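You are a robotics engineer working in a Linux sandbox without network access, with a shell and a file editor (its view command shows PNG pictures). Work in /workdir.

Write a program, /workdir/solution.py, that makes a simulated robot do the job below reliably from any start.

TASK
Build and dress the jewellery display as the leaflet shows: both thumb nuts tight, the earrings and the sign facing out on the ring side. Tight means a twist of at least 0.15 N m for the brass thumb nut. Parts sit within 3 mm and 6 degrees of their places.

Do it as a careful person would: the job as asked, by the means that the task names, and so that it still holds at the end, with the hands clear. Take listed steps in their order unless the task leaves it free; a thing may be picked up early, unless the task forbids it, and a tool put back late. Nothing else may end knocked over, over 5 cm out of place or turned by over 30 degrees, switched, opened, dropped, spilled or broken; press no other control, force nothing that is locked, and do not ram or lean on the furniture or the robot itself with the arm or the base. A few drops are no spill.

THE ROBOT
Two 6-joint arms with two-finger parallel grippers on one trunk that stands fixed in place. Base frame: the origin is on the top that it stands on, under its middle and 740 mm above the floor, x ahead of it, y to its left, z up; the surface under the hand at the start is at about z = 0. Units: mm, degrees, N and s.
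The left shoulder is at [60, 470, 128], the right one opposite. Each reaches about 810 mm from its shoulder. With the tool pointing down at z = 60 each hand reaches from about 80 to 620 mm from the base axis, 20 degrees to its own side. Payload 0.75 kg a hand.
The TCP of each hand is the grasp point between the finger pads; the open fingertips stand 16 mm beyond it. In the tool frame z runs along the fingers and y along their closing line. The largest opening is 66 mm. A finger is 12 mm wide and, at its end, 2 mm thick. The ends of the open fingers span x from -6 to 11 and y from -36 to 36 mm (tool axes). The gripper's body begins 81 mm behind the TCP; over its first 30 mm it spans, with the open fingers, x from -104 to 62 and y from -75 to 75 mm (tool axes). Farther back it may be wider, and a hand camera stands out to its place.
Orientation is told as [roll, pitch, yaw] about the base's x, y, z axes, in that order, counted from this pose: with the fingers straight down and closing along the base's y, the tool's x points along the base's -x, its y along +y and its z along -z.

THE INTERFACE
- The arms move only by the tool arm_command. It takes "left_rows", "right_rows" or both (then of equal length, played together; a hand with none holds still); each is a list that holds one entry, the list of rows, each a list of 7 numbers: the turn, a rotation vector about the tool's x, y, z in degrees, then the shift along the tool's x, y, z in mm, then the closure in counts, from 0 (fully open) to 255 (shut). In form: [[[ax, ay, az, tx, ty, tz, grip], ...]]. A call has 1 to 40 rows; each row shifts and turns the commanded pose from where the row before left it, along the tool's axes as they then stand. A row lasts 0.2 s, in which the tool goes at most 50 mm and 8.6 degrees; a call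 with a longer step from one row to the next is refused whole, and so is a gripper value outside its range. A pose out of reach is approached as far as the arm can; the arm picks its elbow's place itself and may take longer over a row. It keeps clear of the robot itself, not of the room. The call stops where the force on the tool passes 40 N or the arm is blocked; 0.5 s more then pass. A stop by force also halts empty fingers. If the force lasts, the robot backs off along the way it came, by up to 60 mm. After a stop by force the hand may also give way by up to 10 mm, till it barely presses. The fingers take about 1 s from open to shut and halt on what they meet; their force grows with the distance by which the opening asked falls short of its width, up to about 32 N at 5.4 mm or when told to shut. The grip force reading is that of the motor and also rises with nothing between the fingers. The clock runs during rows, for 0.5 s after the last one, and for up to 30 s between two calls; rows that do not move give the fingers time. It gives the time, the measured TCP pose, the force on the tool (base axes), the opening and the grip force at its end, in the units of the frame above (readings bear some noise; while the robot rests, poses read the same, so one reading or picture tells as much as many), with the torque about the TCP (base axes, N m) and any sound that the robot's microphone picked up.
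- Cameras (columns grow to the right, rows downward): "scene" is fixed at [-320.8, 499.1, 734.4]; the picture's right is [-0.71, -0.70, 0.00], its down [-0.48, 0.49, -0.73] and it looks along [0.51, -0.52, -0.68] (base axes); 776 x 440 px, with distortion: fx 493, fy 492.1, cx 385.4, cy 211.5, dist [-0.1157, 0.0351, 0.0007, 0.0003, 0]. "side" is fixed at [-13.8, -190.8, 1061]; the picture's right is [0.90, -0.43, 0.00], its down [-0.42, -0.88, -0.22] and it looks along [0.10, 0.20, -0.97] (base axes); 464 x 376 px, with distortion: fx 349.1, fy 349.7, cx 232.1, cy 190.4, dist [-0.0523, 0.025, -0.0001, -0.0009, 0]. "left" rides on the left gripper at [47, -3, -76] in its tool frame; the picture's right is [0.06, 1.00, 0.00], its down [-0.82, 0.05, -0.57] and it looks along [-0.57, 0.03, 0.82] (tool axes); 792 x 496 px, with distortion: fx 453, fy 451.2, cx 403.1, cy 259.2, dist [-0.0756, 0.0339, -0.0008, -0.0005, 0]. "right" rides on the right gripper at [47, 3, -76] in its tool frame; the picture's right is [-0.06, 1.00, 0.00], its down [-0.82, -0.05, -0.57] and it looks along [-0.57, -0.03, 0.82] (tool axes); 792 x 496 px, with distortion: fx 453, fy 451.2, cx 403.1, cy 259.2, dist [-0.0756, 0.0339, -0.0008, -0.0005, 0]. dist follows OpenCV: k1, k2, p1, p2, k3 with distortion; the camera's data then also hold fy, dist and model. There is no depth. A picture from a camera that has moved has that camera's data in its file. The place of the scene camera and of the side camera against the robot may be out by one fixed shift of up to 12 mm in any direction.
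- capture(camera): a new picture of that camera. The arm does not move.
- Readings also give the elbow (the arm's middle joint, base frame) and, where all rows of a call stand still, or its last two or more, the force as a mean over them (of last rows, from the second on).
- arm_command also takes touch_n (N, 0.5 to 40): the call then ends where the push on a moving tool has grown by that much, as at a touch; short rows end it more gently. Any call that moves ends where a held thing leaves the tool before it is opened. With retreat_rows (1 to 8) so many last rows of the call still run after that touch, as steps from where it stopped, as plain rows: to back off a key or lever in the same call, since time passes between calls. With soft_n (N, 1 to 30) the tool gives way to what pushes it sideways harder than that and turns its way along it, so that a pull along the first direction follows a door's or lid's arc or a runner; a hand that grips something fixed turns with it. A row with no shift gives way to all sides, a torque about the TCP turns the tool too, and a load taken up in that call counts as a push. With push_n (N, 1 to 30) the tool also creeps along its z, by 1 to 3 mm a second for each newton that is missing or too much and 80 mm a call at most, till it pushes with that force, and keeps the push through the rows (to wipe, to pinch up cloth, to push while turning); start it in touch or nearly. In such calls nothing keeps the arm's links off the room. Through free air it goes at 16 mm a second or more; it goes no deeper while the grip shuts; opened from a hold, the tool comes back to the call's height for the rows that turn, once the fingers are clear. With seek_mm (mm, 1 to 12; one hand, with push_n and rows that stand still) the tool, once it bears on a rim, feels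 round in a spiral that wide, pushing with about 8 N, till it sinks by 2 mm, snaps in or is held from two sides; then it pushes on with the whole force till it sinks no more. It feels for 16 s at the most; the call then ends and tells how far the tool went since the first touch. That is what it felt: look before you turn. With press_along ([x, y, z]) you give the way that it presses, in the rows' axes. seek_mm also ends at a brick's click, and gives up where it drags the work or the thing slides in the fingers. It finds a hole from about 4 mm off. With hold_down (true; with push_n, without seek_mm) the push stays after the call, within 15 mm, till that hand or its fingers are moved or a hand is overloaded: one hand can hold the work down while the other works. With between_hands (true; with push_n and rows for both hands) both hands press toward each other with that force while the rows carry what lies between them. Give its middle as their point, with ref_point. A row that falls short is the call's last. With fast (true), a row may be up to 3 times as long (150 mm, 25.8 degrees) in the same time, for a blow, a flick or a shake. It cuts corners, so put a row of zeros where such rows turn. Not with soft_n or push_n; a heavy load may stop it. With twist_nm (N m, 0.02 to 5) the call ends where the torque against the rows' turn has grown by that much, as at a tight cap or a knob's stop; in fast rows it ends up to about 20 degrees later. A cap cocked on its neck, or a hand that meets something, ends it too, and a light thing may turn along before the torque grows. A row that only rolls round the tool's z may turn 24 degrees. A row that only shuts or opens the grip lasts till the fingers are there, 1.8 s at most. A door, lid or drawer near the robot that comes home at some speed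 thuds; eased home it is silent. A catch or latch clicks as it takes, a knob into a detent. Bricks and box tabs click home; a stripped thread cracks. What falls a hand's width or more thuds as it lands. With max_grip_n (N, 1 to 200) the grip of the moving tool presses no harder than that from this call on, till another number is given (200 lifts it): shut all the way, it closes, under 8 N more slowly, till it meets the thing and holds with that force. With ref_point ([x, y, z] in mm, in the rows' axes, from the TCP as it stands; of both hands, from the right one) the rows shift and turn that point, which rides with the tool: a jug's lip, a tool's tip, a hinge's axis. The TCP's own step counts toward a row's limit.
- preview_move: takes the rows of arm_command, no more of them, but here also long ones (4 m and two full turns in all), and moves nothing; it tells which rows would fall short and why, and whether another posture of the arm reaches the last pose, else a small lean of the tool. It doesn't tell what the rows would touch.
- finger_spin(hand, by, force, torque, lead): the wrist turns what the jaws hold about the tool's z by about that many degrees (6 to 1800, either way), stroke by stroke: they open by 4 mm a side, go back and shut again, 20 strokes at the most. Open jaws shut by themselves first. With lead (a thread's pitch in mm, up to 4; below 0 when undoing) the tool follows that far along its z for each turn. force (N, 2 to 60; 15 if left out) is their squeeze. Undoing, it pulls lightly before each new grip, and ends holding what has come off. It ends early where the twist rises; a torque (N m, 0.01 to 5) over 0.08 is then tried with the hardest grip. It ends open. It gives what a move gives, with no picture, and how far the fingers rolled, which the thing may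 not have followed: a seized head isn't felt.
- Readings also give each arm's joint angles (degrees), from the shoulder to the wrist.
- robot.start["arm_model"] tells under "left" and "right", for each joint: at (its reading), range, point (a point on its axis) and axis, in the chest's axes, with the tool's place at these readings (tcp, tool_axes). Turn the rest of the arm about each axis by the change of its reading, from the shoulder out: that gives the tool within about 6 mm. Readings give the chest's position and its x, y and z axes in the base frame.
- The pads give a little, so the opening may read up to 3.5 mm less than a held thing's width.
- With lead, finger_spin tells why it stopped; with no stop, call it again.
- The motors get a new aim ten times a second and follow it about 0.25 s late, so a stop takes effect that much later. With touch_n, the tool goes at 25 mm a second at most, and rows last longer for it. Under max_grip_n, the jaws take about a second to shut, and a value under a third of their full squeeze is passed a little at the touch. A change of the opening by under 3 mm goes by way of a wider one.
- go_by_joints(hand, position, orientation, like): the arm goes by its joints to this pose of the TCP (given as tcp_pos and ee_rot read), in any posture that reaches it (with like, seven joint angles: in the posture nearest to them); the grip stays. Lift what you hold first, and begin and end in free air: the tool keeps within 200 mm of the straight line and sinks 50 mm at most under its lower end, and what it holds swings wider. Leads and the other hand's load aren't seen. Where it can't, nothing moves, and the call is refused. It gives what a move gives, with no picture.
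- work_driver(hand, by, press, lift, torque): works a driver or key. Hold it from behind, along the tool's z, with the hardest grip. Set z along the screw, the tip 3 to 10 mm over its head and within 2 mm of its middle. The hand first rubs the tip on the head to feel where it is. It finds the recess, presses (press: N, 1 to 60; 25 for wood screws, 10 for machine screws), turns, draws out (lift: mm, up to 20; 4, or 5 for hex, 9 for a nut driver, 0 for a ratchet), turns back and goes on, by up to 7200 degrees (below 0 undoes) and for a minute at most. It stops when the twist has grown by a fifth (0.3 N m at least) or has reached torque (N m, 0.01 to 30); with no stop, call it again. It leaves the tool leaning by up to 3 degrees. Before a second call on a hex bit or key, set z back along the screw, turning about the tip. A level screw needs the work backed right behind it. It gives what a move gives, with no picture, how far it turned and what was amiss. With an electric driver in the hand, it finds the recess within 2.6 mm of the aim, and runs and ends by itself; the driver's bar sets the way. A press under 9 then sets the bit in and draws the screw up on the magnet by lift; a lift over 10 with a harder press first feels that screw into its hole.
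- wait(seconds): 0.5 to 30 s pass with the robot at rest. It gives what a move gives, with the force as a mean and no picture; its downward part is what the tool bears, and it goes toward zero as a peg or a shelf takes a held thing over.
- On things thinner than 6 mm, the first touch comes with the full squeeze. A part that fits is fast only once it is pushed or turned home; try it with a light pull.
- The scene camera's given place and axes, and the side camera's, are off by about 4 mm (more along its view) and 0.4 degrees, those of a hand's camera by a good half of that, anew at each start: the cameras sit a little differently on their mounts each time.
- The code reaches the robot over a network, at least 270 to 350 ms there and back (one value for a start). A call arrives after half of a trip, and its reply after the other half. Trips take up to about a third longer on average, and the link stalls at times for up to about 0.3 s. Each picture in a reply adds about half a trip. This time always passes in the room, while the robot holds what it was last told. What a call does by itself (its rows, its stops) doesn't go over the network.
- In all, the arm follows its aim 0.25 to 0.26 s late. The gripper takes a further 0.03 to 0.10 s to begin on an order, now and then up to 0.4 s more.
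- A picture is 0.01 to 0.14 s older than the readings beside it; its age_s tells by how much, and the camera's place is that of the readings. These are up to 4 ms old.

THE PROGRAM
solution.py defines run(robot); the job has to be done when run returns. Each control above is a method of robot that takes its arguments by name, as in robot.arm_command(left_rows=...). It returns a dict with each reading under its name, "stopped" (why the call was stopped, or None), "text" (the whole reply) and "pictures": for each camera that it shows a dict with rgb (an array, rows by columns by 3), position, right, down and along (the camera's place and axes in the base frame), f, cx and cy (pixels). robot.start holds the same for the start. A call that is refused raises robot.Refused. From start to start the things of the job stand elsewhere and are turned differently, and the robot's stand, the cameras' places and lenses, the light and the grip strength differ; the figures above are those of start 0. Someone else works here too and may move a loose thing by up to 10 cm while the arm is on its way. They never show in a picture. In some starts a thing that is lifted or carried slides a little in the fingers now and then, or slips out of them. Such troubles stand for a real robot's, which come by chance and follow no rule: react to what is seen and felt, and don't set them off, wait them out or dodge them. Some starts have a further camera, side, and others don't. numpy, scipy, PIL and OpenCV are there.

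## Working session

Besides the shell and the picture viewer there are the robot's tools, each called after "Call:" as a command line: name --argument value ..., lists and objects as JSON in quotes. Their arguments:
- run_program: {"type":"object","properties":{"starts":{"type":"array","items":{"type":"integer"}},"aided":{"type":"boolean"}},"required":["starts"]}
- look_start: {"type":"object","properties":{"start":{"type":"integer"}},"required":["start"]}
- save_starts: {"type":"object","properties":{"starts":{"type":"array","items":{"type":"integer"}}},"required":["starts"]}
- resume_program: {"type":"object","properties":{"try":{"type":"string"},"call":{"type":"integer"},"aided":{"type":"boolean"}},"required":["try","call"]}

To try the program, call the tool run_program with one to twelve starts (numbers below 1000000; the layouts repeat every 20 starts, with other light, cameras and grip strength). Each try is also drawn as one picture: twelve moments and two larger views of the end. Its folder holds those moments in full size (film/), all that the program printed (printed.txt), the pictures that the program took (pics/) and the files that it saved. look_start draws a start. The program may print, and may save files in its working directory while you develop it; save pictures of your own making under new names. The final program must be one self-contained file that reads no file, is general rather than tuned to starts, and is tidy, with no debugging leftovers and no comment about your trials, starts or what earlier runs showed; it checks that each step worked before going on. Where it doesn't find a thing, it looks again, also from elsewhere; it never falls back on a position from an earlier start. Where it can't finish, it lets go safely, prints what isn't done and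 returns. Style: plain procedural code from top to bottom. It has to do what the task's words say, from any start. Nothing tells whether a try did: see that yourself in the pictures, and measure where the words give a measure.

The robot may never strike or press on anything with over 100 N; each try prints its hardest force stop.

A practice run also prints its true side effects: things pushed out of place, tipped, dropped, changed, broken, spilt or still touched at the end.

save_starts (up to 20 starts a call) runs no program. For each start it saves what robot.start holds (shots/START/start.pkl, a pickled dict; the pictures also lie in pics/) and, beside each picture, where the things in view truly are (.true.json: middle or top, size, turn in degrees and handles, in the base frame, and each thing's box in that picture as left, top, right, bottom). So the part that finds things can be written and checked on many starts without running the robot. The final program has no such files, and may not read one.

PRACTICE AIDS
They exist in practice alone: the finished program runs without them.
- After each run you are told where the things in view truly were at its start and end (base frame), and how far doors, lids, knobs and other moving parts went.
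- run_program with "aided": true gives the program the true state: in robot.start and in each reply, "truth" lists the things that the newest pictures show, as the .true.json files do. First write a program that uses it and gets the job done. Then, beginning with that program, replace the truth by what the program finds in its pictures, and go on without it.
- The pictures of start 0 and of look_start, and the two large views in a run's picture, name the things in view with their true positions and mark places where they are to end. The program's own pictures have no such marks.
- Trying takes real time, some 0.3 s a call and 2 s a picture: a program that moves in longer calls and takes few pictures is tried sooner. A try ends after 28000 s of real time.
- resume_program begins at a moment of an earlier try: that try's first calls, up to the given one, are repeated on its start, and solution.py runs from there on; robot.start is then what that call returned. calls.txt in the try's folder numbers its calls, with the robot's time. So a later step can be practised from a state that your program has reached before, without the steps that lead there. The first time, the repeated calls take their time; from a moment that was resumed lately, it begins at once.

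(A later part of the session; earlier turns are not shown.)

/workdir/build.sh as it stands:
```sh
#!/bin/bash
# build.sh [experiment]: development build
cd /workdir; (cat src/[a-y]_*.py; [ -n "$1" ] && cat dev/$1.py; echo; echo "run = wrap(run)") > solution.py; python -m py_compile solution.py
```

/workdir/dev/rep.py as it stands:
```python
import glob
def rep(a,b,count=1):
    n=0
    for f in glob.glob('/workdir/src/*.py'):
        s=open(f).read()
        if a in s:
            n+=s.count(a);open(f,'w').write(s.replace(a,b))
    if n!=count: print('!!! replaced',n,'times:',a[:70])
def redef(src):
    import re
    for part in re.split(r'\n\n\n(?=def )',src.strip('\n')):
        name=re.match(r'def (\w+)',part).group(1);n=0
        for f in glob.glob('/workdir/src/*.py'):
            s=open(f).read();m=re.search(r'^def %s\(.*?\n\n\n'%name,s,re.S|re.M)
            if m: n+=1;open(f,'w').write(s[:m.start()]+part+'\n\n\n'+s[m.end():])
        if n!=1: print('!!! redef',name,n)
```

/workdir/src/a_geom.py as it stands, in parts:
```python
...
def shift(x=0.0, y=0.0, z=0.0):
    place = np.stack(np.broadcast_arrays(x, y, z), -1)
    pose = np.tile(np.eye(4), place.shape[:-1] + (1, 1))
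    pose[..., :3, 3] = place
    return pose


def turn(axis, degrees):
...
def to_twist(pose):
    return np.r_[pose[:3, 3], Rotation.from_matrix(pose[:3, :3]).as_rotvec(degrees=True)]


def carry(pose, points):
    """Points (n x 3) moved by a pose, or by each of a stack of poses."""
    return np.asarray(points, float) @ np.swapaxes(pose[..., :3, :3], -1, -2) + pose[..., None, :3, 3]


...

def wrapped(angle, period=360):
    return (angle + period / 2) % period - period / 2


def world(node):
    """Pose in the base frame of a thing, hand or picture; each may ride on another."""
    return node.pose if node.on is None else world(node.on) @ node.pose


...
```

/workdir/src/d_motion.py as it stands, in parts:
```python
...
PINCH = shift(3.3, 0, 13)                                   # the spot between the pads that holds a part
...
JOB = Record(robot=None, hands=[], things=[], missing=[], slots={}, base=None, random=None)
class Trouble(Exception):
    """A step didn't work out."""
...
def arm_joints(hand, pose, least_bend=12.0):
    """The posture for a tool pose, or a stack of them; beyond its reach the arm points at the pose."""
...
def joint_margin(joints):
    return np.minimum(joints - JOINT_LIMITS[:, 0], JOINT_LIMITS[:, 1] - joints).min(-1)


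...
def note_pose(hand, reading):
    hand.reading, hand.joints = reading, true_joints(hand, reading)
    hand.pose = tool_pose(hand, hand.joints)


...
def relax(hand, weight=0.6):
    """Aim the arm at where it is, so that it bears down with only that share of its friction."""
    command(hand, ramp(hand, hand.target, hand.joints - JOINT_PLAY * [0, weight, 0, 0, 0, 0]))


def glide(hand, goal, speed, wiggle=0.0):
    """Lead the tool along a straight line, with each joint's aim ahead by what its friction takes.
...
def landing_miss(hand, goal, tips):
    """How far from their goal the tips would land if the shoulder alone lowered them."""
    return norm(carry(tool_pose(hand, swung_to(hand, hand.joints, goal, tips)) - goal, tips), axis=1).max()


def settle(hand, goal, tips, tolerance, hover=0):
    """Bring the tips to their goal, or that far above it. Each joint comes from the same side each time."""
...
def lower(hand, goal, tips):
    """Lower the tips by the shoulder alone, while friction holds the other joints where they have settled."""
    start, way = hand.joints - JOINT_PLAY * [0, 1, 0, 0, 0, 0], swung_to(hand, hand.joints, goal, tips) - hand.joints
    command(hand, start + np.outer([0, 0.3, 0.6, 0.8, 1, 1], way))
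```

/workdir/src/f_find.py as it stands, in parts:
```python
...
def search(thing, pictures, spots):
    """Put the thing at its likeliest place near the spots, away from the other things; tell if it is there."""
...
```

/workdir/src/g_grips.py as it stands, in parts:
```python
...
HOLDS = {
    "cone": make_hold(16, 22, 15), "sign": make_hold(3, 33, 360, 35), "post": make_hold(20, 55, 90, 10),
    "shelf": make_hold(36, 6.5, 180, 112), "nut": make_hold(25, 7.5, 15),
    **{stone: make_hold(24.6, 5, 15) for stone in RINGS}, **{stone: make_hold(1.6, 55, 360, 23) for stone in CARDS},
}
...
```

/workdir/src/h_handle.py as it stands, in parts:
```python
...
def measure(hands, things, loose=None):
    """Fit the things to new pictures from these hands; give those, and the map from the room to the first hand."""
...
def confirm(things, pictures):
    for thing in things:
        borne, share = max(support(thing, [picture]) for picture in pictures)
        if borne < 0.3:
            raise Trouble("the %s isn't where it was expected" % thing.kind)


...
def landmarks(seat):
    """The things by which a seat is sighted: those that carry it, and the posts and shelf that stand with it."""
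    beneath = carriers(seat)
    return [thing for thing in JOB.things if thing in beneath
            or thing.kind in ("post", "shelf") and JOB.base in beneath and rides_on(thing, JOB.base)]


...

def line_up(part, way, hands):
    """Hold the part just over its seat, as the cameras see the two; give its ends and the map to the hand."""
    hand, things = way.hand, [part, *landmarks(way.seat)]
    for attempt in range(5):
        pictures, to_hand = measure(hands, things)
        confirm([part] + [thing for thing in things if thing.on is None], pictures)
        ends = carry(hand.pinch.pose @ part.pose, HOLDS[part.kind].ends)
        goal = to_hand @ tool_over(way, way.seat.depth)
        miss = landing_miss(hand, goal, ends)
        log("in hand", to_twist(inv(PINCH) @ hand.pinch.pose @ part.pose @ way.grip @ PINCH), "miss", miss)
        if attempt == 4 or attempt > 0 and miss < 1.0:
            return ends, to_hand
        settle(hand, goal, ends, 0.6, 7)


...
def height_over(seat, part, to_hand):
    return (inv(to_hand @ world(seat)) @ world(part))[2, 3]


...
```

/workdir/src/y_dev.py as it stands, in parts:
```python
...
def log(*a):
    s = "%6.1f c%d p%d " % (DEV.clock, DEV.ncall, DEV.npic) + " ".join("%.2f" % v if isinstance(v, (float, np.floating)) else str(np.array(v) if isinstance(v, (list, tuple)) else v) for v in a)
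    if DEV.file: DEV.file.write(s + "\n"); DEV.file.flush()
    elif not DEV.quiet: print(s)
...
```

Call:
run_program --starts '[2,4,5,7,8,11]' --aided true

```text
start 2: the program ran to its end; ended at 2159 s after 1090 calls; force stops 0; side effects: none; picture: runs/018_start2/film.png
truly, at the start (base frame, mm): display base middle [288.0, 8.0, 13.0], turned -97.0 degrees; square post middle [304.0, 198.0, 60.0], turned -66.0 degrees; square post middle [381.0, -205.0, 60.0], turned -63.0 degrees; slotted shelf middle [118.0, -117.0, 8.0], turned -94.0 degrees; ring cone middle [120.0, 112.0, 27.0], turned 107.0 degrees; jade ring middle [246.0, 336.0, 5.0], turned -72.0 degrees; ring cone middle [88.0, 284.0, 27.0], turned -144.0 degrees; amber ring middle [181.0, 286.0, 5.0], turned -160.0 degrees; ring cone middle [407.0, 302.0, 27.0], turned -35.0 degrees; amethyst ring middle [405.0, -54.0, 5.0], turned -132.0 degrees; turquoise earring card middle [228.0, -273.0, 41.0], turned -107.0 degrees; carnelian earring card middle [320.0, -213.0, 41.0], turned -107.0 degrees; lapis earring card middle [253.0, -192.0, 41.0], turned -107.0 degrees; small sign middle [294.0, -294.0, 31.0], turned -107.0 degrees; brass thumb nut middle [253.0, 216.0, 8.0], turned -70.0 degrees; brass thumb nut middle [204.0, -387.0, 8.0], turned -93.0 degrees
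truly, at the end (base frame, mm): display base middle [286.0, 17.0, 13.0], turned -95.0 degrees; square post middle [332.0, 125.0, 70.0], turned -95.0 degrees; square post middle [312.0, -98.0, 70.0], turned 85.0 degrees; slotted shelf middle [322.0, 14.0, 113.0], turned -95.0 degrees; ring cone middle [256.0, 64.0, 46.0], turned 21.0 degrees; jade ring middle [246.0, 336.0, 5.0], turned -72.0 degrees; ring cone middle [88.0, 284.0, 27.0], turned -144.0 degrees; amber ring middle [181.0, 286.0, 5.0], turned -160.0 degrees; ring cone middle [407.0, 302.0, 27.0], turned -35.0 degrees; amethyst ring middle [405.0, -54.0, 5.0], turned -132.0 degrees; turquoise earring card middle [322.0, 69.0, 144.0], turned -95.0 degrees; carnelian earring card middle [328.0, -205.0, 41.0], turned -108.0 degrees; lapis earring card middle [261.0, -183.0, 41.0], turned -108.0 degrees; small sign middle [301.0, -285.0, 31.0], turned -108.0 degrees; brass thumb nut middle [253.0, 216.0, 8.0], turned -70.0 degrees; brass thumb nut middle [204.0, -387.0, 8.0], turned -93.0 degrees
Trying again: the turquoise doesn't go into its place
Trying again: the turquoise doesn't go into its place

start 4: the program ran to its end; ended at 1173 s after 578 calls; force stops 0; side effects: none; picture: runs/018_start4/film.png
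truly, at the start (base frame, mm): display base middle [387.0, -59.0, 13.0], turned -90.0 degrees; square post middle [499.0, 187.0, 60.0], turned -94.0 degrees; square post middle [390.0, -288.0, 60.0], turned -104.0 degrees; slotted shelf middle [220.0, -98.0, 8.0], turned 90.0 degrees; ring cone middle [486.0, 64.0, 27.0], turned -112.0 degrees; jade ring middle [213.0, 86.0, 5.0], turned 18.0 degrees; ring cone middle [368.0, 374.0, 27.0], turned -165.0 degrees; amber ring middle [132.0, 268.0, 5.0], turned 20.0 degrees; ring cone middle [147.0, -6.0, 27.0], turned 30.0 degrees; amethyst ring middle [433.0, 191.0, 5.0], turned -79.0 degrees; turquoise earring card middle [241.0, -374.0, 41.0], turned -105.0 degrees; carnelian earring card middle [331.0, -309.0, 41.0], turned -105.0 degrees; lapis earring card middle [263.0, -291.0, 41.0], turned -105.0 degrees; small sign middle [308.0, -391.0, 31.0], turned -105.0 degrees; brass thumb nut middle [429.0, 137.0, 8.0], turned 9.0 degrees; brass thumb nut middle [286.0, -144.0, 8.0], turned 128.0 degrees
truly, at the end (base frame, mm): display base middle [389.0, -52.0, 13.0], turned -90.0 degrees; square post middle [425.0, 60.0, 70.0], turned -90.0 degrees; square post middle [426.0, -164.0, 70.0], turned -180.0 degrees; slotted shelf middle [426.0, -52.0, 113.0], turned -90.0 degrees; ring cone middle [486.0, 64.0, 27.0], turned -112.0 degrees; jade ring middle [213.0, 86.0, 5.0], turned 18.0 degrees; ring cone middle [368.0, 374.0, 27.0], turned -165.0 degrees; amber ring middle [132.0, 268.0, 5.0], turned 20.0 degrees; ring cone middle [356.0, -7.0, 46.0], turned -84.0 degrees; amethyst ring middle [433.0, 191.0, 5.0], turned -79.0 degrees; turquoise earring card middle [420.0, 5.0, 144.0], turned -90.0 degrees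; carnelian earring card middle [329.0, -310.0, 41.0], turned -106.0 degrees; lapis earring card middle [262.0, -291.0, 41.0], turned -106.0 degrees; small sign middle [306.0, -391.0, 31.0], turned -106.0 degrees; brass thumb nut middle [429.0, 137.0, 8.0], turned 9.0 degrees; brass thumb nut middle [286.0, -144.0, 8.0], turned 128.0 degrees

start 5: the program ran to its end; ended at 1327 s after 677 calls; force stops 0; side effects: none; picture: runs/018_start5/film.png
truly, at the start (base frame, mm): display base middle [380.0, 30.0, 13.0], turned -97.0 degrees; square post middle [446.0, 247.0, 60.0], turned -120.0 degrees; square post middle [418.0, -159.0, 60.0], turned -94.0 degrees; slotted shelf middle [240.0, 20.0, 8.0], turned -86.0 degrees; ring cone middle [175.0, 229.0, 27.0], turned -163.0 degrees; jade ring middle [375.0, 229.0, 5.0], turned -46.0 degrees; ring cone middle [442.0, 325.0, 27.0], turned -27.0 degrees; amber ring middle [288.0, 323.0, 5.0], turned 14.0 degrees; ring cone middle [253.0, 192.0, 27.0], turned -8.0 degrees; amethyst ring middle [265.0, 243.0, 5.0], turned 121.0 degrees; turquoise earring card middle [299.0, -377.0, 41.0], turned -85.0 degrees; carnelian earring card middle [362.0, -287.0, 41.0], turned -85.0 degrees; lapis earring card middle [292.0, -293.0, 41.0], turned -85.0 degrees; small sign middle [368.0, -371.0, 31.0], turned -85.0 degrees; brass thumb nut middle [150.0, 25.0, 8.0], turned -126.0 degrees; brass thumb nut middle [550.0, -249.0, 8.0], turned -108.0 degrees
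truly, at the end (base frame, mm): display base middle [374.0, 38.0, 13.0], turned -95.0 degrees; square post middle [421.0, 146.0, 70.0], turned -95.0 degrees; square post middle [401.0, -77.0, 70.0], turned -5.0 degrees; slotted shelf middle [410.0, 35.0, 113.0], turned -95.0 degrees; ring cone middle [175.0, 229.0, 27.0], turned -163.0 degrees; jade ring middle [375.0, 229.0, 5.0], turned -46.0 degrees; ring cone middle [442.0, 325.0, 27.0], turned -27.0 degrees; amber ring middle [288.0, 323.0, 5.0], turned 14.0 degrees; ring cone middle [345.0, 86.0, 46.0], turned 148.0 degrees; amethyst ring middle [265.0, 243.0, 5.0], turned 121.0 degrees; turquoise earring card middle [410.0, 90.0, 144.0], turned -95.0 degrees; carnelian earring card middle [361.0, -287.0, 41.0], turned -85.0 degrees; lapis earring card middle [292.0, -292.0, 41.0], turned -85.0 degrees; small sign middle [368.0, -372.0, 31.0], turned -85.0 degrees; brass thumb nut middle [150.0, 25.0, 8.0], turned -126.0 degrees; leaflet middle [578.0, 35.0, 133.0], turned -90.0 degrees

start 7: the program ran to its end; ended at 1499 s after 727 calls; force stops 0; side effects: none; picture: runs/018_start7/film.png
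truly, at the start (base frame, mm): display base middle [392.0, 23.0, 13.0], turned -95.0 degrees; square post middle [392.0, 261.0, 60.0], turned -84.0 degrees; square post middle [449.0, -217.0, 60.0], turned -70.0 degrees; slotted shelf middle [186.0, 69.0, 8.0], turned -104.0 degrees; ring cone middle [279.0, 452.0, 27.0], turned -156.0 degrees; jade ring middle [333.0, 232.0, 5.0], turned 0.0 degrees; ring cone middle [288.0, 190.0, 27.0], turned -92.0 degrees; amber ring middle [61.0, 185.0, 5.0], turned 53.0 degrees; ring cone middle [227.0, 273.0, 27.0], turned -96.0 degrees; amethyst ring middle [136.0, 259.0, 5.0], turned 42.0 degrees; turquoise earring card middle [257.0, -333.0, 41.0], turned -88.0 degrees; carnelian earring card middle [323.0, -246.0, 41.0], turned -88.0 degrees; lapis earring card middle [253.0, -249.0, 41.0], turned -88.0 degrees; small sign middle [326.0, -331.0, 31.0], turned -88.0 degrees; brass thumb nut middle [400.0, 198.0, 8.0], turned -121.0 degrees; brass thumb nut middle [387.0, -268.0, 8.0], turned 74.0 degrees
truly, at the end (base frame, mm): display base middle [388.0, 26.0, 13.0], turned -92.0 degrees; square post middle [429.0, 137.0, 70.0], turned -2.0 degrees; square post middle [421.0, -86.0, 70.0], turned -2.0 degrees; slotted shelf middle [424.0, 25.0, 113.0], turned 88.0 degrees; ring cone middle [279.0, 452.0, 27.0], turned -156.0 degrees; jade ring middle [333.0, 232.0, 5.0], turned 0.0 degrees; ring cone middle [356.0, 72.0, 46.0], turned 96.0 degrees; amber ring middle [61.0, 185.0, 5.0], turned 53.0 degrees; ring cone middle [227.0, 273.0, 27.0], turned -96.0 degrees; amethyst ring middle [136.0, 259.0, 5.0], turned 42.0 degrees; turquoise earring card middle [421.0, 82.0, 144.0], turned -92.0 degrees; carnelian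 earring card middle [323.0, -246.0, 41.0], turned -88.0 degrees; lapis earring card middle [253.0, -248.0, 41.0], turned -88.0 degrees; small sign middle [325.0, -331.0, 31.0], turned -88.0 degrees; brass thumb nut middle [400.0, 198.0, 8.0], turned -121.0 degrees; brass thumb nut middle [387.0, -268.0, 8.0], turned 74.0 degrees

start 8: the program ran to its end; ended at 1146 s after 566 calls; force stops 0; side effects: none; picture: runs/018_start8/film.png
truly, at the start (base frame, mm): display base middle [354.0, -11.0, 13.0], turned -86.0 degrees; square post middle [448.0, 220.0, 60.0], turned -100.0 degrees; square post middle [436.0, -194.0, 60.0], turned -59.0 degrees; slotted shelf middle [239.0, -24.0, 8.0], turned 90.0 degrees; ring cone middle [151.0, 192.0, 27.0], turned 39.0 degrees; jade ring middle [178.0, -10.0, 5.0], turned 9.0 degrees; ring cone middle [313.0, 238.0, 27.0], turned -35.0 degrees; amber ring middle [513.0, 310.0, 5.0], turned -65.0 degrees; ring cone middle [427.0, 168.0, 27.0], turned 28.0 degrees; amethyst ring middle [221.0, 279.0, 5.0], turned 168.0 degrees; turquoise earring card middle [271.0, -329.0, 41.0], turned -61.0 degrees; carnelian earring card middle [291.0, -221.0, 41.0], turned -61.0 degrees; lapis earring card middle [230.0, -255.0, 41.0], turned -61.0 degrees; small sign middle [332.0, -295.0, 31.0], turned -61.0 degrees; brass thumb nut middle [134.0, 57.0, 8.0], turned 88.0 degrees; brass thumb nut middle [459.0, 51.0, 8.0], turned -139.0 degrees
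truly, at the end (base frame, mm): display base middle [349.0, -7.0, 13.0], turned -85.0 degrees; square post middle [375.0, 108.0, 70.0], turned -85.0 degrees; square post middle [396.0, -115.0, 70.0], turned -85.0 degrees; slotted shelf middle [385.0, -4.0, 113.0], turned 95.0 degrees; ring cone middle [151.0, 192.0, 27.0], turned 39.0 degrees; jade ring middle [178.0, -10.0, 5.0], turned 9.0 degrees; ring cone middle [312.0, 34.0, 46.0], turned 179.0 degrees; amber ring middle [513.0, 310.0, 5.0], turned -65.0 degrees; ring cone middle [427.0, 168.0, 27.0], turned 28.0 degrees; amethyst ring middle [221.0, 279.0, 5.0], turned 168.0 degrees; turquoise earring card middle [376.0, 51.0, 144.0], turned -85.0 degrees; carnelian earring card middle [290.0, -221.0, 41.0], turned -61.0 degrees; lapis earring card middle [229.0, -255.0, 41.0], turned -61.0 degrees; small sign middle [330.0, -296.0, 31.0], turned -61.0 degrees; brass thumb nut middle [134.0, 57.0, 8.0], turned 88.0 degrees; brass thumb nut middle [459.0, 51.0, 8.0], turned -139.0 degrees

start 11: the program ran to its end; ended at 1218 s after 595 calls; force stops 0; side effects: none; picture: runs/018_start11/film.png
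truly, at the start (base frame, mm): display base middle [406.0, -1.0, 13.0], turned 107.0 degrees; square post middle [427.0, 181.0, 60.0], turned -73.0 degrees; square post middle [429.0, -197.0, 60.0], turned -129.0 degrees; slotted shelf middle [222.0, -44.0, 8.0], turned 103.0 degrees; ring cone middle [332.0, 376.0, 27.0], turned 29.0 degrees; jade ring middle [307.0, 455.0, 5.0], turned -138.0 degrees; ring cone middle [209.0, 124.0, 27.0], turned -140.0 degrees; amber ring middle [262.0, 132.0, 5.0], turned 12.0 degrees; ring cone middle [141.0, 107.0, 27.0], turned -73.0 degrees; amethyst ring middle [480.0, 201.0, 5.0], turned -146.0 degrees; turquoise earring card middle [194.0, -346.0, 41.0], turned -86.0 degrees; carnelian earring card middle [258.0, -256.0, 41.0], turned -86.0 degrees; lapis earring card middle [188.0, -261.0, 41.0], turned -86.0 degrees; small sign middle [263.0, -341.0, 31.0], turned -86.0 degrees; brass thumb nut middle [376.0, 297.0, 8.0], turned 101.0 degrees; brass thumb nut middle [360.0, -269.0, 8.0], turned -60.0 degrees
truly, at the end (base frame, mm): display base middle [402.0, -8.0, 13.0], turned 105.0 degrees; square post middle [338.0, 91.0, 70.0], turned -75.0 degrees; square post middle [397.0, -125.0, 70.0], turned -165.0 degrees; slotted shelf middle [367.0, -17.0, 113.0], turned -75.0 degrees; ring cone middle [332.0, 376.0, 27.0], turned 29.0 degrees; jade ring middle [307.0, 455.0, 5.0], turned -138.0 degrees; ring cone middle [209.0, 124.0, 27.0], turned -140.0 degrees; amber ring middle [262.0, 132.0, 5.0], turned 12.0 degrees; ring cone middle [447.0, -42.0, 46.0], turned -72.0 degrees; amethyst ring middle [480.0, 201.0, 5.0], turned -146.0 degrees; turquoise earring card middle [385.0, -70.0, 144.0], turned 105.0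 degrees; carnelian earring card middle [258.0, -257.0, 41.0], turned -86.0 degrees; lapis earring card middle [188.0, -261.0, 41.0], turned -86.0 degrees; small sign middle [262.0, -342.0, 31.0], turned -86.0 degrees; brass thumb nut middle [376.0, 297.0, 8.0], turned 101.0 degrees; brass thumb nut middle [360.0, -269.0, 8.0], turned -60.0 degrees
```

```bash
cd /workdir/dev; cat > t11.py <<'E'
import re,glob
D={}
for f in sorted(glob.glob('../runs/018_*/log.txt')):
    s=re.search(r'start(\d+)',f).group(1)
    for k,m,r,a,H in re.findall(r'TRIAL (\w+) (\d) ([\d.]+) ([\d.]+) \[([^\]]*)\]',open(f).read()):
        D.setdefault((k,m),[]).append((float(r),s,[float(v) for v in H.split()]))
for k in sorted(D): print(k,' '.join('%.1f@%s:%s'%(r,s,'>'.join('%.0f'%-h for h in H)) for r,s,H in sorted(D[k])))
E
python t11.py; cat > sm <<'E'
#!/bin/bash
for r in /workdir/runs/$1*; do echo -n "== ${r##*/} "; /workdir/dev/lg ${r##*/} | grep -E 'PLAN|seen|TROUBLE' | awk '{ if ($4=="PLAN") printf "| %s %s ", $1,substr($5,1,4); else if ($4=="seen") printf "(%.0f)", $7; else printf " TROUBLE " }'; echo; done
E
chmod +x sm; ./sm 018; grep -h -c route ../runs/018*/log.txt
```

```text
('card', '0') 0.0@2:1>0 0.2@7:10>10 0.2@7:9>9 0.5@4:6>6 0.5@7:2>-0 0.5@5:10>10 0.5@8:8>8 0.5@11:9>9 0.7@7:8>8 1.1@2:4>6 1.2@11:8>8 1.4@5:9>9 1.4@11:8>8 1.5@8:7>7 1.7@2:1>-0 1.8@11:7>7 1.8@8:10>10 1.9@8:10>10 2.0@4:0>0 2.0@4:1>1 2.0@5:0>1 2.1@5:-1>-1 2.1@2:-0>1 2.3@4:9>9
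('card', '1') 0.1@11:0>6 0.1@4:-2>9 0.2@7:0>8 0.3@7:-4>7 0.3@2:-0>1 0.6@7:-0>7 0.6@5:-1>0 0.7@5:-1>7 0.7@8:-4>1 0.9@4:-1>7 0.9@11:-1>8 1.0@2:-0>1 1.1@5:-3>0 1.2@8:0>10 1.3@2:-3>1 1.3@4:-3>0 1.4@5:-4>1 1.5@4:-3>-0 1.5@11:-2>5 1.9@7:-0>7 2.0@8:-3>1 2.2@2:-1>1 2.2@11:-1>-0 2.2@8:-0>0
('card', '2') 0.0@5:1>7 0.2@2:-2>-0 0.5@8:-4>1 0.5@5:-1>8 0.5@7:-4>-1 0.7@4:-2>-1 0.8@4:-2>9 1.1@7:-2>7 1.1@7:-0>0 1.6@11:-0>1 1.7@11:-2>0 1.8@4:-4>7 1.8@7:0>7 1.9@2:-1>-1 1.9@8:-2>0 1.9@4:-0>-0 1.9@8:-2>8 2.0@2:-0>0 2.0@2:-1>1 2.0@11:1>7 2.0@8:-3>0 2.2@5:-0>6 2.3@5:-4>6 2.4@11:-1>7
('cone', '0') 0.1@11:2>6 0.1@5:6>6 0.1@7:6>6 0.1@8:7>7 0.1@11:2>6 0.1@7:6>6 0.2@5:6>6 0.2@8:7>7 0.5@4:2>7 0.6@5:7>7 0.6@8:6>6 0.6@5:6>6 0.6@8:6>6 0.6@2:2>7 0.8@4:1>6 1.3@11:6>6 1.3@7:6>6 1.4@11:2>6 1.4@7:7>7 1.4@2:6>6 1.5@4:7>7 1.9@2:7>7 2.1@2:6>6 2.3@4:1>7
('cone', '1') 0.1@11:-1>6 0.1@7:1>6 0.4@11:-3>6 0.4@7:-0>6 0.4@5:-0>7 0.4@8:-0>6 0.7@2:1>6 1.0@4:1>7 1.1@5:0>7 1.1@8:1>6 1.5@4:-1>0 1.8@11:-0>5 1.8@2:2>6 1.8@7:1>6 1.8@2:0>7 1.8@4:1>6 1.9@5:1>7 1.9@8:-0>7 2.1@11:-1>1 2.1@7:-0>6 2.2@2:-0>1 2.3@4:0>6 2.3@5:-0>2 2.3@8:0>1
('cone', '2') 0.3@5:1>7 0.3@8:1>7 0.3@4:-1>7 0.7@4:0>7 0.7@5:-0>7 0.7@8:-0>7 0.9@2:-0>7 0.9@4:1>7 1.0@5:1>7 1.0@8:-0>7 1.0@11:-1>7 1.0@7:0>6 1.2@2:1>7 1.3@2:0>6 1.3@11:-4>6 1.3@7:-0>6 1.8@11:-3>6 1.8@7:-0>1 1.8@2:-0>6 2.1@4:1>7 2.1@5:-0>7 2.1@8:-1>6 2.2@11:-3>-0 2.2@7:-0>6
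('post', '0') 0.0@4:10>10 0.1@8:2>8 0.7@4:8>8 0.8@11:5>5 0.8@11:6>6 0.9@7:8>8 0.9@7:4>4 1.0@5:8>8 1.1@5:6>6 1.4@11:6>6 1.5@2:8>8 1.6@2:6>6 1.6@8:7>7 1.6@11:9>9 1.7@5:7>7 1.7@5:5>5 1.8@7:2>6 1.8@4:2>8 2.0@2:7>7 2.1@8:7>7 2.1@8:7>7 2.1@2:7>7 2.3@7:1>8 2.4@4:2>8
('post', '1') 0.1@8:0>5 0.4@5:1>7 0.7@2:1>8 0.8@4:-1>7 1.1@11:0>8 1.1@2:0>8 1.2@4:1>8 1.2@7:1>8 1.2@11:-1>7 1.3@7:-1>8 1.3@11:-0>6 1.4@8:1>2 1.4@2:-1>9 1.5@5:0>8 1.5@7:-0>9 1.6@11:-1>8 1.6@4:-0>7 1.8@8:0>8 1.8@5:0>7 2.0@5:1>7 2.2@8:-0>0 2.2@4:-0>9 2.2@7:1>7 2.3@2:-0>8
('post', '2') 0.1@5:1>7 0.3@11:-1>8 0.4@7:0>9 0.5@2:0>9 0.6@5:1>7 0.7@11:1>8 0.7@5:-0>8 0.8@4:1>7 0.8@4:-1>9 0.8@11:-0>8 0.8@8:0>9 0.9@2:0>7 0.9@11:1>6 0.9@2:-1>10 1.0@4:0>7 1.2@8:1>9 1.3@7:1>9 1.4@7:1>8 1.7@5:1>9 1.9@4:-1>8 1.9@8:1>9 1.9@2:-0>9 2.1@7:0>5 2.3@8:-0>8
== 018_start11 | 180 cone (0)| 507 post (0)| 798 post (0)| 854 shel (0)| 910 turq (0)
== 018_start2 | 202 cone (5)(0)| 578 post (0)| 980 post (14)(0)| 1050 shel (-0)| 1111 turq (10)(10)(11)(9)(11) TROUBLE (-0)| 1709 turq (10)(10)(9)(11)(8) TROUBLE (-0)| 2015 turq (-0)| 2100 turq (0)
== 018_start4 | 178 cone (0)| 479 post (-0)| 747 post (-1)| 802 shel (0)| 881 turq (0)
== 018_start5 | 181 cone (0)| 492 post (-1)| 764 post (13)(11)(-1)| 855 shel (0)| 913 turq (1)| 1248 turq (10)(-0)
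== 018_start7 | 181 cone (0)| 588 post (-1)| 951 post (-0)| 1017 shel (-1)| 1094 turq (-0)
== 018_start8 | 187 cone (-0)| 450 post (0)| 706 post (-0)| 762 shel (-0)| 817 turq (1)
0
3
1
0
0
1
```

```bash
cd /workdir/dev; cat > t11.py <<'E'
import re,glob,numpy as np
for f in sorted(glob.glob('../runs/018_*/log.txt')):
    print(f[8:20],' '.join('%s(%.1f,%.1f)%s'%(m,float(r)*np.cos(np.radians(float(a))),float(r)*np.sin(np.radians(float(a))),'OK' if float(H.split()[-1])<-4 else '--') for m,r,a,H in sorted(re.findall(r'TRIAL card (\d) ([\d.]+) ([\d.]+) \[([^\]]*)\]',open(f).read()))))
E
python t11.py; ./lg 018_start2 'PLAN turq' | grep -E 'PLAN|entered|pressed|seen' | head -24| cut -c1-120;  ./lg 018_start2 'PLAN turq' | grep -B12 -m2 entered | tail -n 13 | cut -c1-230
```

```text
018_start11/ 0(0.1,-0.5)OK 0(1.0,0.6)OK 0(0.3,1.4)OK 0(-0.2,-1.7)OK 1(0.1,-0.0)OK 1(0.8,0.5)OK 1(-1.4,-0.5)OK 1(-1.3,-1.7)-- 2(1.6,0.4)-- 2(1.3,-1.0)-- 2(0.1,-2.0)OK 2(-0.3,-2.4)OK
018_start2/l 0(0.0,0.0)-- 0(0.4,1.0)OK 0(-1.7,0.2)-- 0(0.4,2.1)-- 1(-0.0,-0.3)-- 1(-0.6,-0.8)-- 1(-0.9,0.9)-- 1(-1.9,1.1)-- 2(-0.1,-0.1)-- 2(1.6,1.0)-- 2(0.1,-2.0)-- 2(-0.9,1.8)--
018_start4/l 0(0.1,-0.5)OK 0(-1.9,-0.3)-- 0(-1.0,1.7)-- 0(2.1,0.9)OK 1(0.1,0.1)OK 1(0.4,-0.8)OK 1(-0.6,1.2)-- 1(1.3,0.7)-- 2(-0.3,0.6)-- 2(0.5,0.6)OK 2(1.8,0.1)OK 2(-0.2,-1.9)--
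018_start5/l 0(0.3,0.4)OK 0(-0.5,-1.3)OK 0(-1.0,-1.8)-- 0(-0.3,2.1)-- 1(0.4,0.5)-- 1(-0.3,0.6)OK 1(-0.7,-0.9)-- 1(-1.2,-0.5)-- 2(0.0,0.0)OK 2(0.3,-0.4)OK 2(1.6,-1.6)OK 2(-1.0,2.1)OK
018_start7/l 0(-0.1,-0.2)OK 0(-0.2,0.1)OK 0(0.4,0.3)-- 0(0.1,0.7)OK 1(0.1,-0.1)OK 1(0.2,-0.3)OK 1(-0.4,0.4)OK 1(1.1,-1.6)OK 2(-0.4,0.3)-- 2(1.1,0.1)OK 2(-1.1,0.0)-- 2(1.6,0.9)OK
018_start8/l 0(-0.4,0.3)OK 0(1.5,0.5)OK 0(1.4,-1.1)OK 0(-0.2,-1.8)OK 1(-0.6,0.5)-- 1(-0.8,-1.0)OK 1(-1.9,-0.7)-- 1(-2.0,-0.9)-- 2(-0.4,-0.0)-- 2(-1.3,1.4)-- 2(1.7,-0.8)OK 2(1.2,-1.6)--
1111 c552 p221 PLAN turquoise right 25.41 15.03 48.00 
1509 c743 p293 entered [-.34 -.14 9.25 -.05 .16 -.13] [-5.5 -7.6 -.3]
1511 c744 p293 pressed [-1.72 .2 9.29 .07 .57 -.19] [2.4 3.4 5.2]
1513 c747 p295 seen [-2.15 .03 10.1 -.23 1.51 -.17] [-1.2 -1.8 -.6]
1523 c754 p299 entered [-.13 -.24 9.76 .04 -.22 .04] [-3.4 -5.2 1.4]
1525 c755 p299 pressed [-3.99 .06 9.38 .19 1.11 .06] [4.5 7.3 5.3]
1526 c758 p301 seen [-4. -.44 10.19 -.14 1.37 .31] [-4.2 -7.2 -1.6]
1546 c769 p305 entered [-1.32 .13 9.69 .14 .03 .11] [-4.3 -4.4 2.3]
1548 c770 p305 pressed [-3.21 .53 9.43 .23 .95 .02] [4.9 8. 5.8]
1549 c773 p307 seen [-3.63 -.61 10.68 -.09 1.45 .32] [-4.5 -6.7 -2.2]
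1565 c782 p311 entered [-.74 -.51 8.87 -.32 -.28 .07] [-4. -6.1 1.6]
1566 c783 p311 pressed [-3.09 .82 8.68 .24 .95 -.15] [4.4 8.8 4.8]
1568 c786 p313 seen [-2.5 .26 9.06 -.09 1.24 -.15] [-1.9 -4.9 -.7]
1578 c793 p317 entered [-.32 -.3 9.14 -.37 -.06 .04] [-2.6 -5.3 1.7]
1580 c794 p317 pressed [-3.24 2.2 9.03 .13 1.05 -.41] [5.1 7.9 5.6]
1581 c797 p319 seen [-4.36 1.16 10.63 -.19 1.71 -.32] [.5 .4 .4]
1606 c807 p323 entered [1.99 -1.25 6.32 -.66 -.02 .29] [-1.5 -2.2 .]
1609 c809 p323 pressed [-4.2 2.03 -.89 -.17 1.01 -.12] [1. -1.9 10.5]
1611 c812 p325 seen [-.21 -.73 -.1 -.29 .18 .46] [-3.5 .4 -.7]
1709 c856 p345 PLAN turquoise right 25.78 15.00 48.00 
1755 c875 p352 entered [-.05 -.05 9.28 -.4 .24 -.06] [-4.5 -9.9 -.7]
1756 c876 p352 pressed [-2.28 2.9 9.62 .31 .87 -.31] [3.9 4.6 5.7]
1758 c879 p354 seen [-.36 .61 9.65 1.04 1.02 -.24] [1. .8 .6]
1794 c899 p362 entered [-.73 -.73 9.14 -.22 .38 -.] [-5.7 -8. .9]
1506 c740 p291 settle .45 [.08 -.2 .28 -.22 -.29 .12] [.03 .33 .04 -.06 .17 .39]
1506 c742 p293 measure [1.01 -.35 -.03] [.71 -.26 -.32] | turquoise .55/.49 base .00/.00 shelf .94/.07 post .00/.00 post .00/.00 | turquoise .81/.86 base .96/.65 shelf .90/.90 post .79/.23 post .56/.37
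1506 c742 p293 in hand [1.21 .01 -.79 .18 -.76 .13] miss .26
1509 c743 p293 entered [-.34 -.14 9.25 -.05 .16 -.13] [-5.5 -7.6 -.3]
1511 c744 p293 pressed [-1.72 .2 9.29 .07 .57 -.19] [2.4 3.4 5.2]
1513 c747 p295 measure [.99 -.39 -.27] [.84 -.32 -.35] | turquoise .52/.50 base .00/.00 shelf .95/.08 post .00/.00 post .00/.00 | turquoise .75/.70 base .96/.65 shelf .90/.90 post .79/.23 post .58/.37
1513 c747 p295 seen [-2.15 .03 10.1 -.23 1.51 -.17] [-1.2 -1.8 -.6]
1516 c750 p297 measure [.86 -.27 -.11] [.77 -.1 -.33] | turquoise .55/.50 base .00/.00 shelf .95/.07 post .00/.00 post .00/.00 | turquoise .81/.86 base .96/.65 shelf .90/.90 post .78/.23 post .62/.37
1516 c750 p297 in hand [.77 .01 -.82 .17 -1.14 .1] miss 3.13
1519 c751 p297 settle .36 [.09 .08 -.17 -.34 .05 .14] [-.03 .27 .16 .18 .14 .29]
1519 c753 p299 measure [.99 -.27 -.03] [.77 -.11 -.35] | turquoise .59/.49 base .00/.00 shelf .94/.07 post .00/.00 post .00/.00 | turquoise .81/.85 base .96/.65 shelf .91/.90 post .80/.23 post .62/.37
1519 c753 p299 in hand [1.26 .01 -.95 .17 -.85 .16] miss .37
1523 c754 p299 entered [-.13 -.24 9.76 .04 -.22 .04] [-3.4 -5.2 1.4]
```

```bash
cd /workdir/dev; python - <<'E'
from rep import *
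redef('''
def tool_over(way, height, stance=np.eye(4)):
    """The tool pose that holds the part at that height over its seat."""
    return world(way.seat) @ shift(z=height) @ stance @ way.turn @ inv(way.hand.pinch.pose @ way.hand.held.pose)


def line_up(part, way, hands, stance):
    """Hold the part just over its seat, as the cameras see the two; give its ends and the map to the hand."""
    hand, things = way.hand, [part, *landmarks(way.seat)]
    for attempt in range(5):
        pictures, to_hand = measure(hands, things)
        confirm([part] + [thing for thing in things if thing.on is None], pictures)
        ends = carry(hand.pinch.pose @ part.pose, HOLDS[part.kind].ends)
        goal = to_hand @ tool_over(way, way.seat.depth, stance)
        miss = landing_miss(hand, goal, ends)
        log("in hand", to_twist(inv(PINCH) @ hand.pinch.pose @ part.pose @ way.grip @ PINCH), "miss", miss)
        if attempt == 4 or attempt > 0 and miss < 1.2:
            return ends, to_hand
        settle(hand, goal, ends, 0.8, 7)


def press_home(part, way, hands):
    """Lower the part into its seat and press it, wiggling it if it catches; if it stays out, lift it and try again."""
    hand, seat = way.hand, way.seat
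    stances = corner_first(part, way) if part.kind in JOB.slots else [np.eye(4)]
    for _ in range(5):
        ends, to_hand = line_up(part, way, hands, stances[0])
        lower(hand, to_hand @ tool_over(way, seat.depth - 4, stances[0]), ends)
        log("entered", to_twist(inv(to_hand @ world(seat) @ way.turn) @ world(part)), hand.force)
        for sunk, stance in zip((5.5, 6.5, 10), stances[1:]):
            glide(hand, to_hand @ tool_over(way, seat.depth - sunk, stance), 8)
            log("slid", to_twist(inv(to_hand @ world(seat) @ way.turn) @ world(part)), hand.force)
        glide(hand, to_hand @ tool_over(way, max(seat.depth - 9, -6)), 15)
        if height_over(seat, part, to_hand) > max(seat.depth - 4, 1.2):
            log("caught", to_twist(inv(to_hand @ world(seat) @ way.turn) @ world(part)), hand.force)
            glide(hand, to_hand @ tool_over(way, seat.depth - 8), 1.2, 4)
        if height_over(seat, part, to_hand) < seat.depth - 3:
            glide(hand, to_hand @ tool_over(way, -6), 15)
        log("pressed", to_twist(inv(to_hand @ world(seat) @ way.turn) @ world(part)), hand.force)
        relax(hand)
        pictures, to_hand = measure(hands, [part, *landmarks(seat)])
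        log("seen", to_twist(inv(world(seat) @ way.turn) @ world(part)), hand.force)
        if height_over(seat, part, np.eye(4)) < np.clip(seat.depth / 2, 2.5, 6):
            return
        note_pose(hand, hand.reading)
        glide(hand, shift(z=seat.depth + 10 - height_over(seat, part, to_hand)) @ hand.pose, 20)
    raise Trouble("the %s doesn't go into its place" % part.kind)
''')
rep('''def line_up(part''','''def corner_first(part, way):
    """The stances in which a card dips one corner into its slot, slides to that end and straightens up.

    It is the corner away from the hand, toward which pressing drives the card, if the arm reaches that far.
    """
    for corner in sorted(np.array(HOLDS[part.kind].ends), key=lambda end: -end @ way.grip[:3, 2]):
        stances = [shift(corner[0] + slide * np.sign(corner[0])) @ turn(Y, np.degrees(rise / corner[0])) @ shift(-corner[0])
                   for slide, rise in ((-3, 3.2), (-3, 3.2), (3, 3.2), (2, 2))]
        if joint_margin(arm_joints(way.hand, tool_over(way, way.seat.depth + 8, stances[0]))) > 2:
            break
    return stances


def line_up(part''')
rep('''def wrapped(''','''def spun(pose, angle):
    """The pose turned about the upright through its origin."""
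    return shift(*pose[:3, 3]) @ turn(Z, angle) @ shift(*-pose[:3, 3]) @ pose


def wrapped(''')
E
sed -n '/^# Finding the parts/,$p' ../src/f_find.py | head -30 >/dev/null; cd ..; ./build.sh
```

```text
(no output)
```

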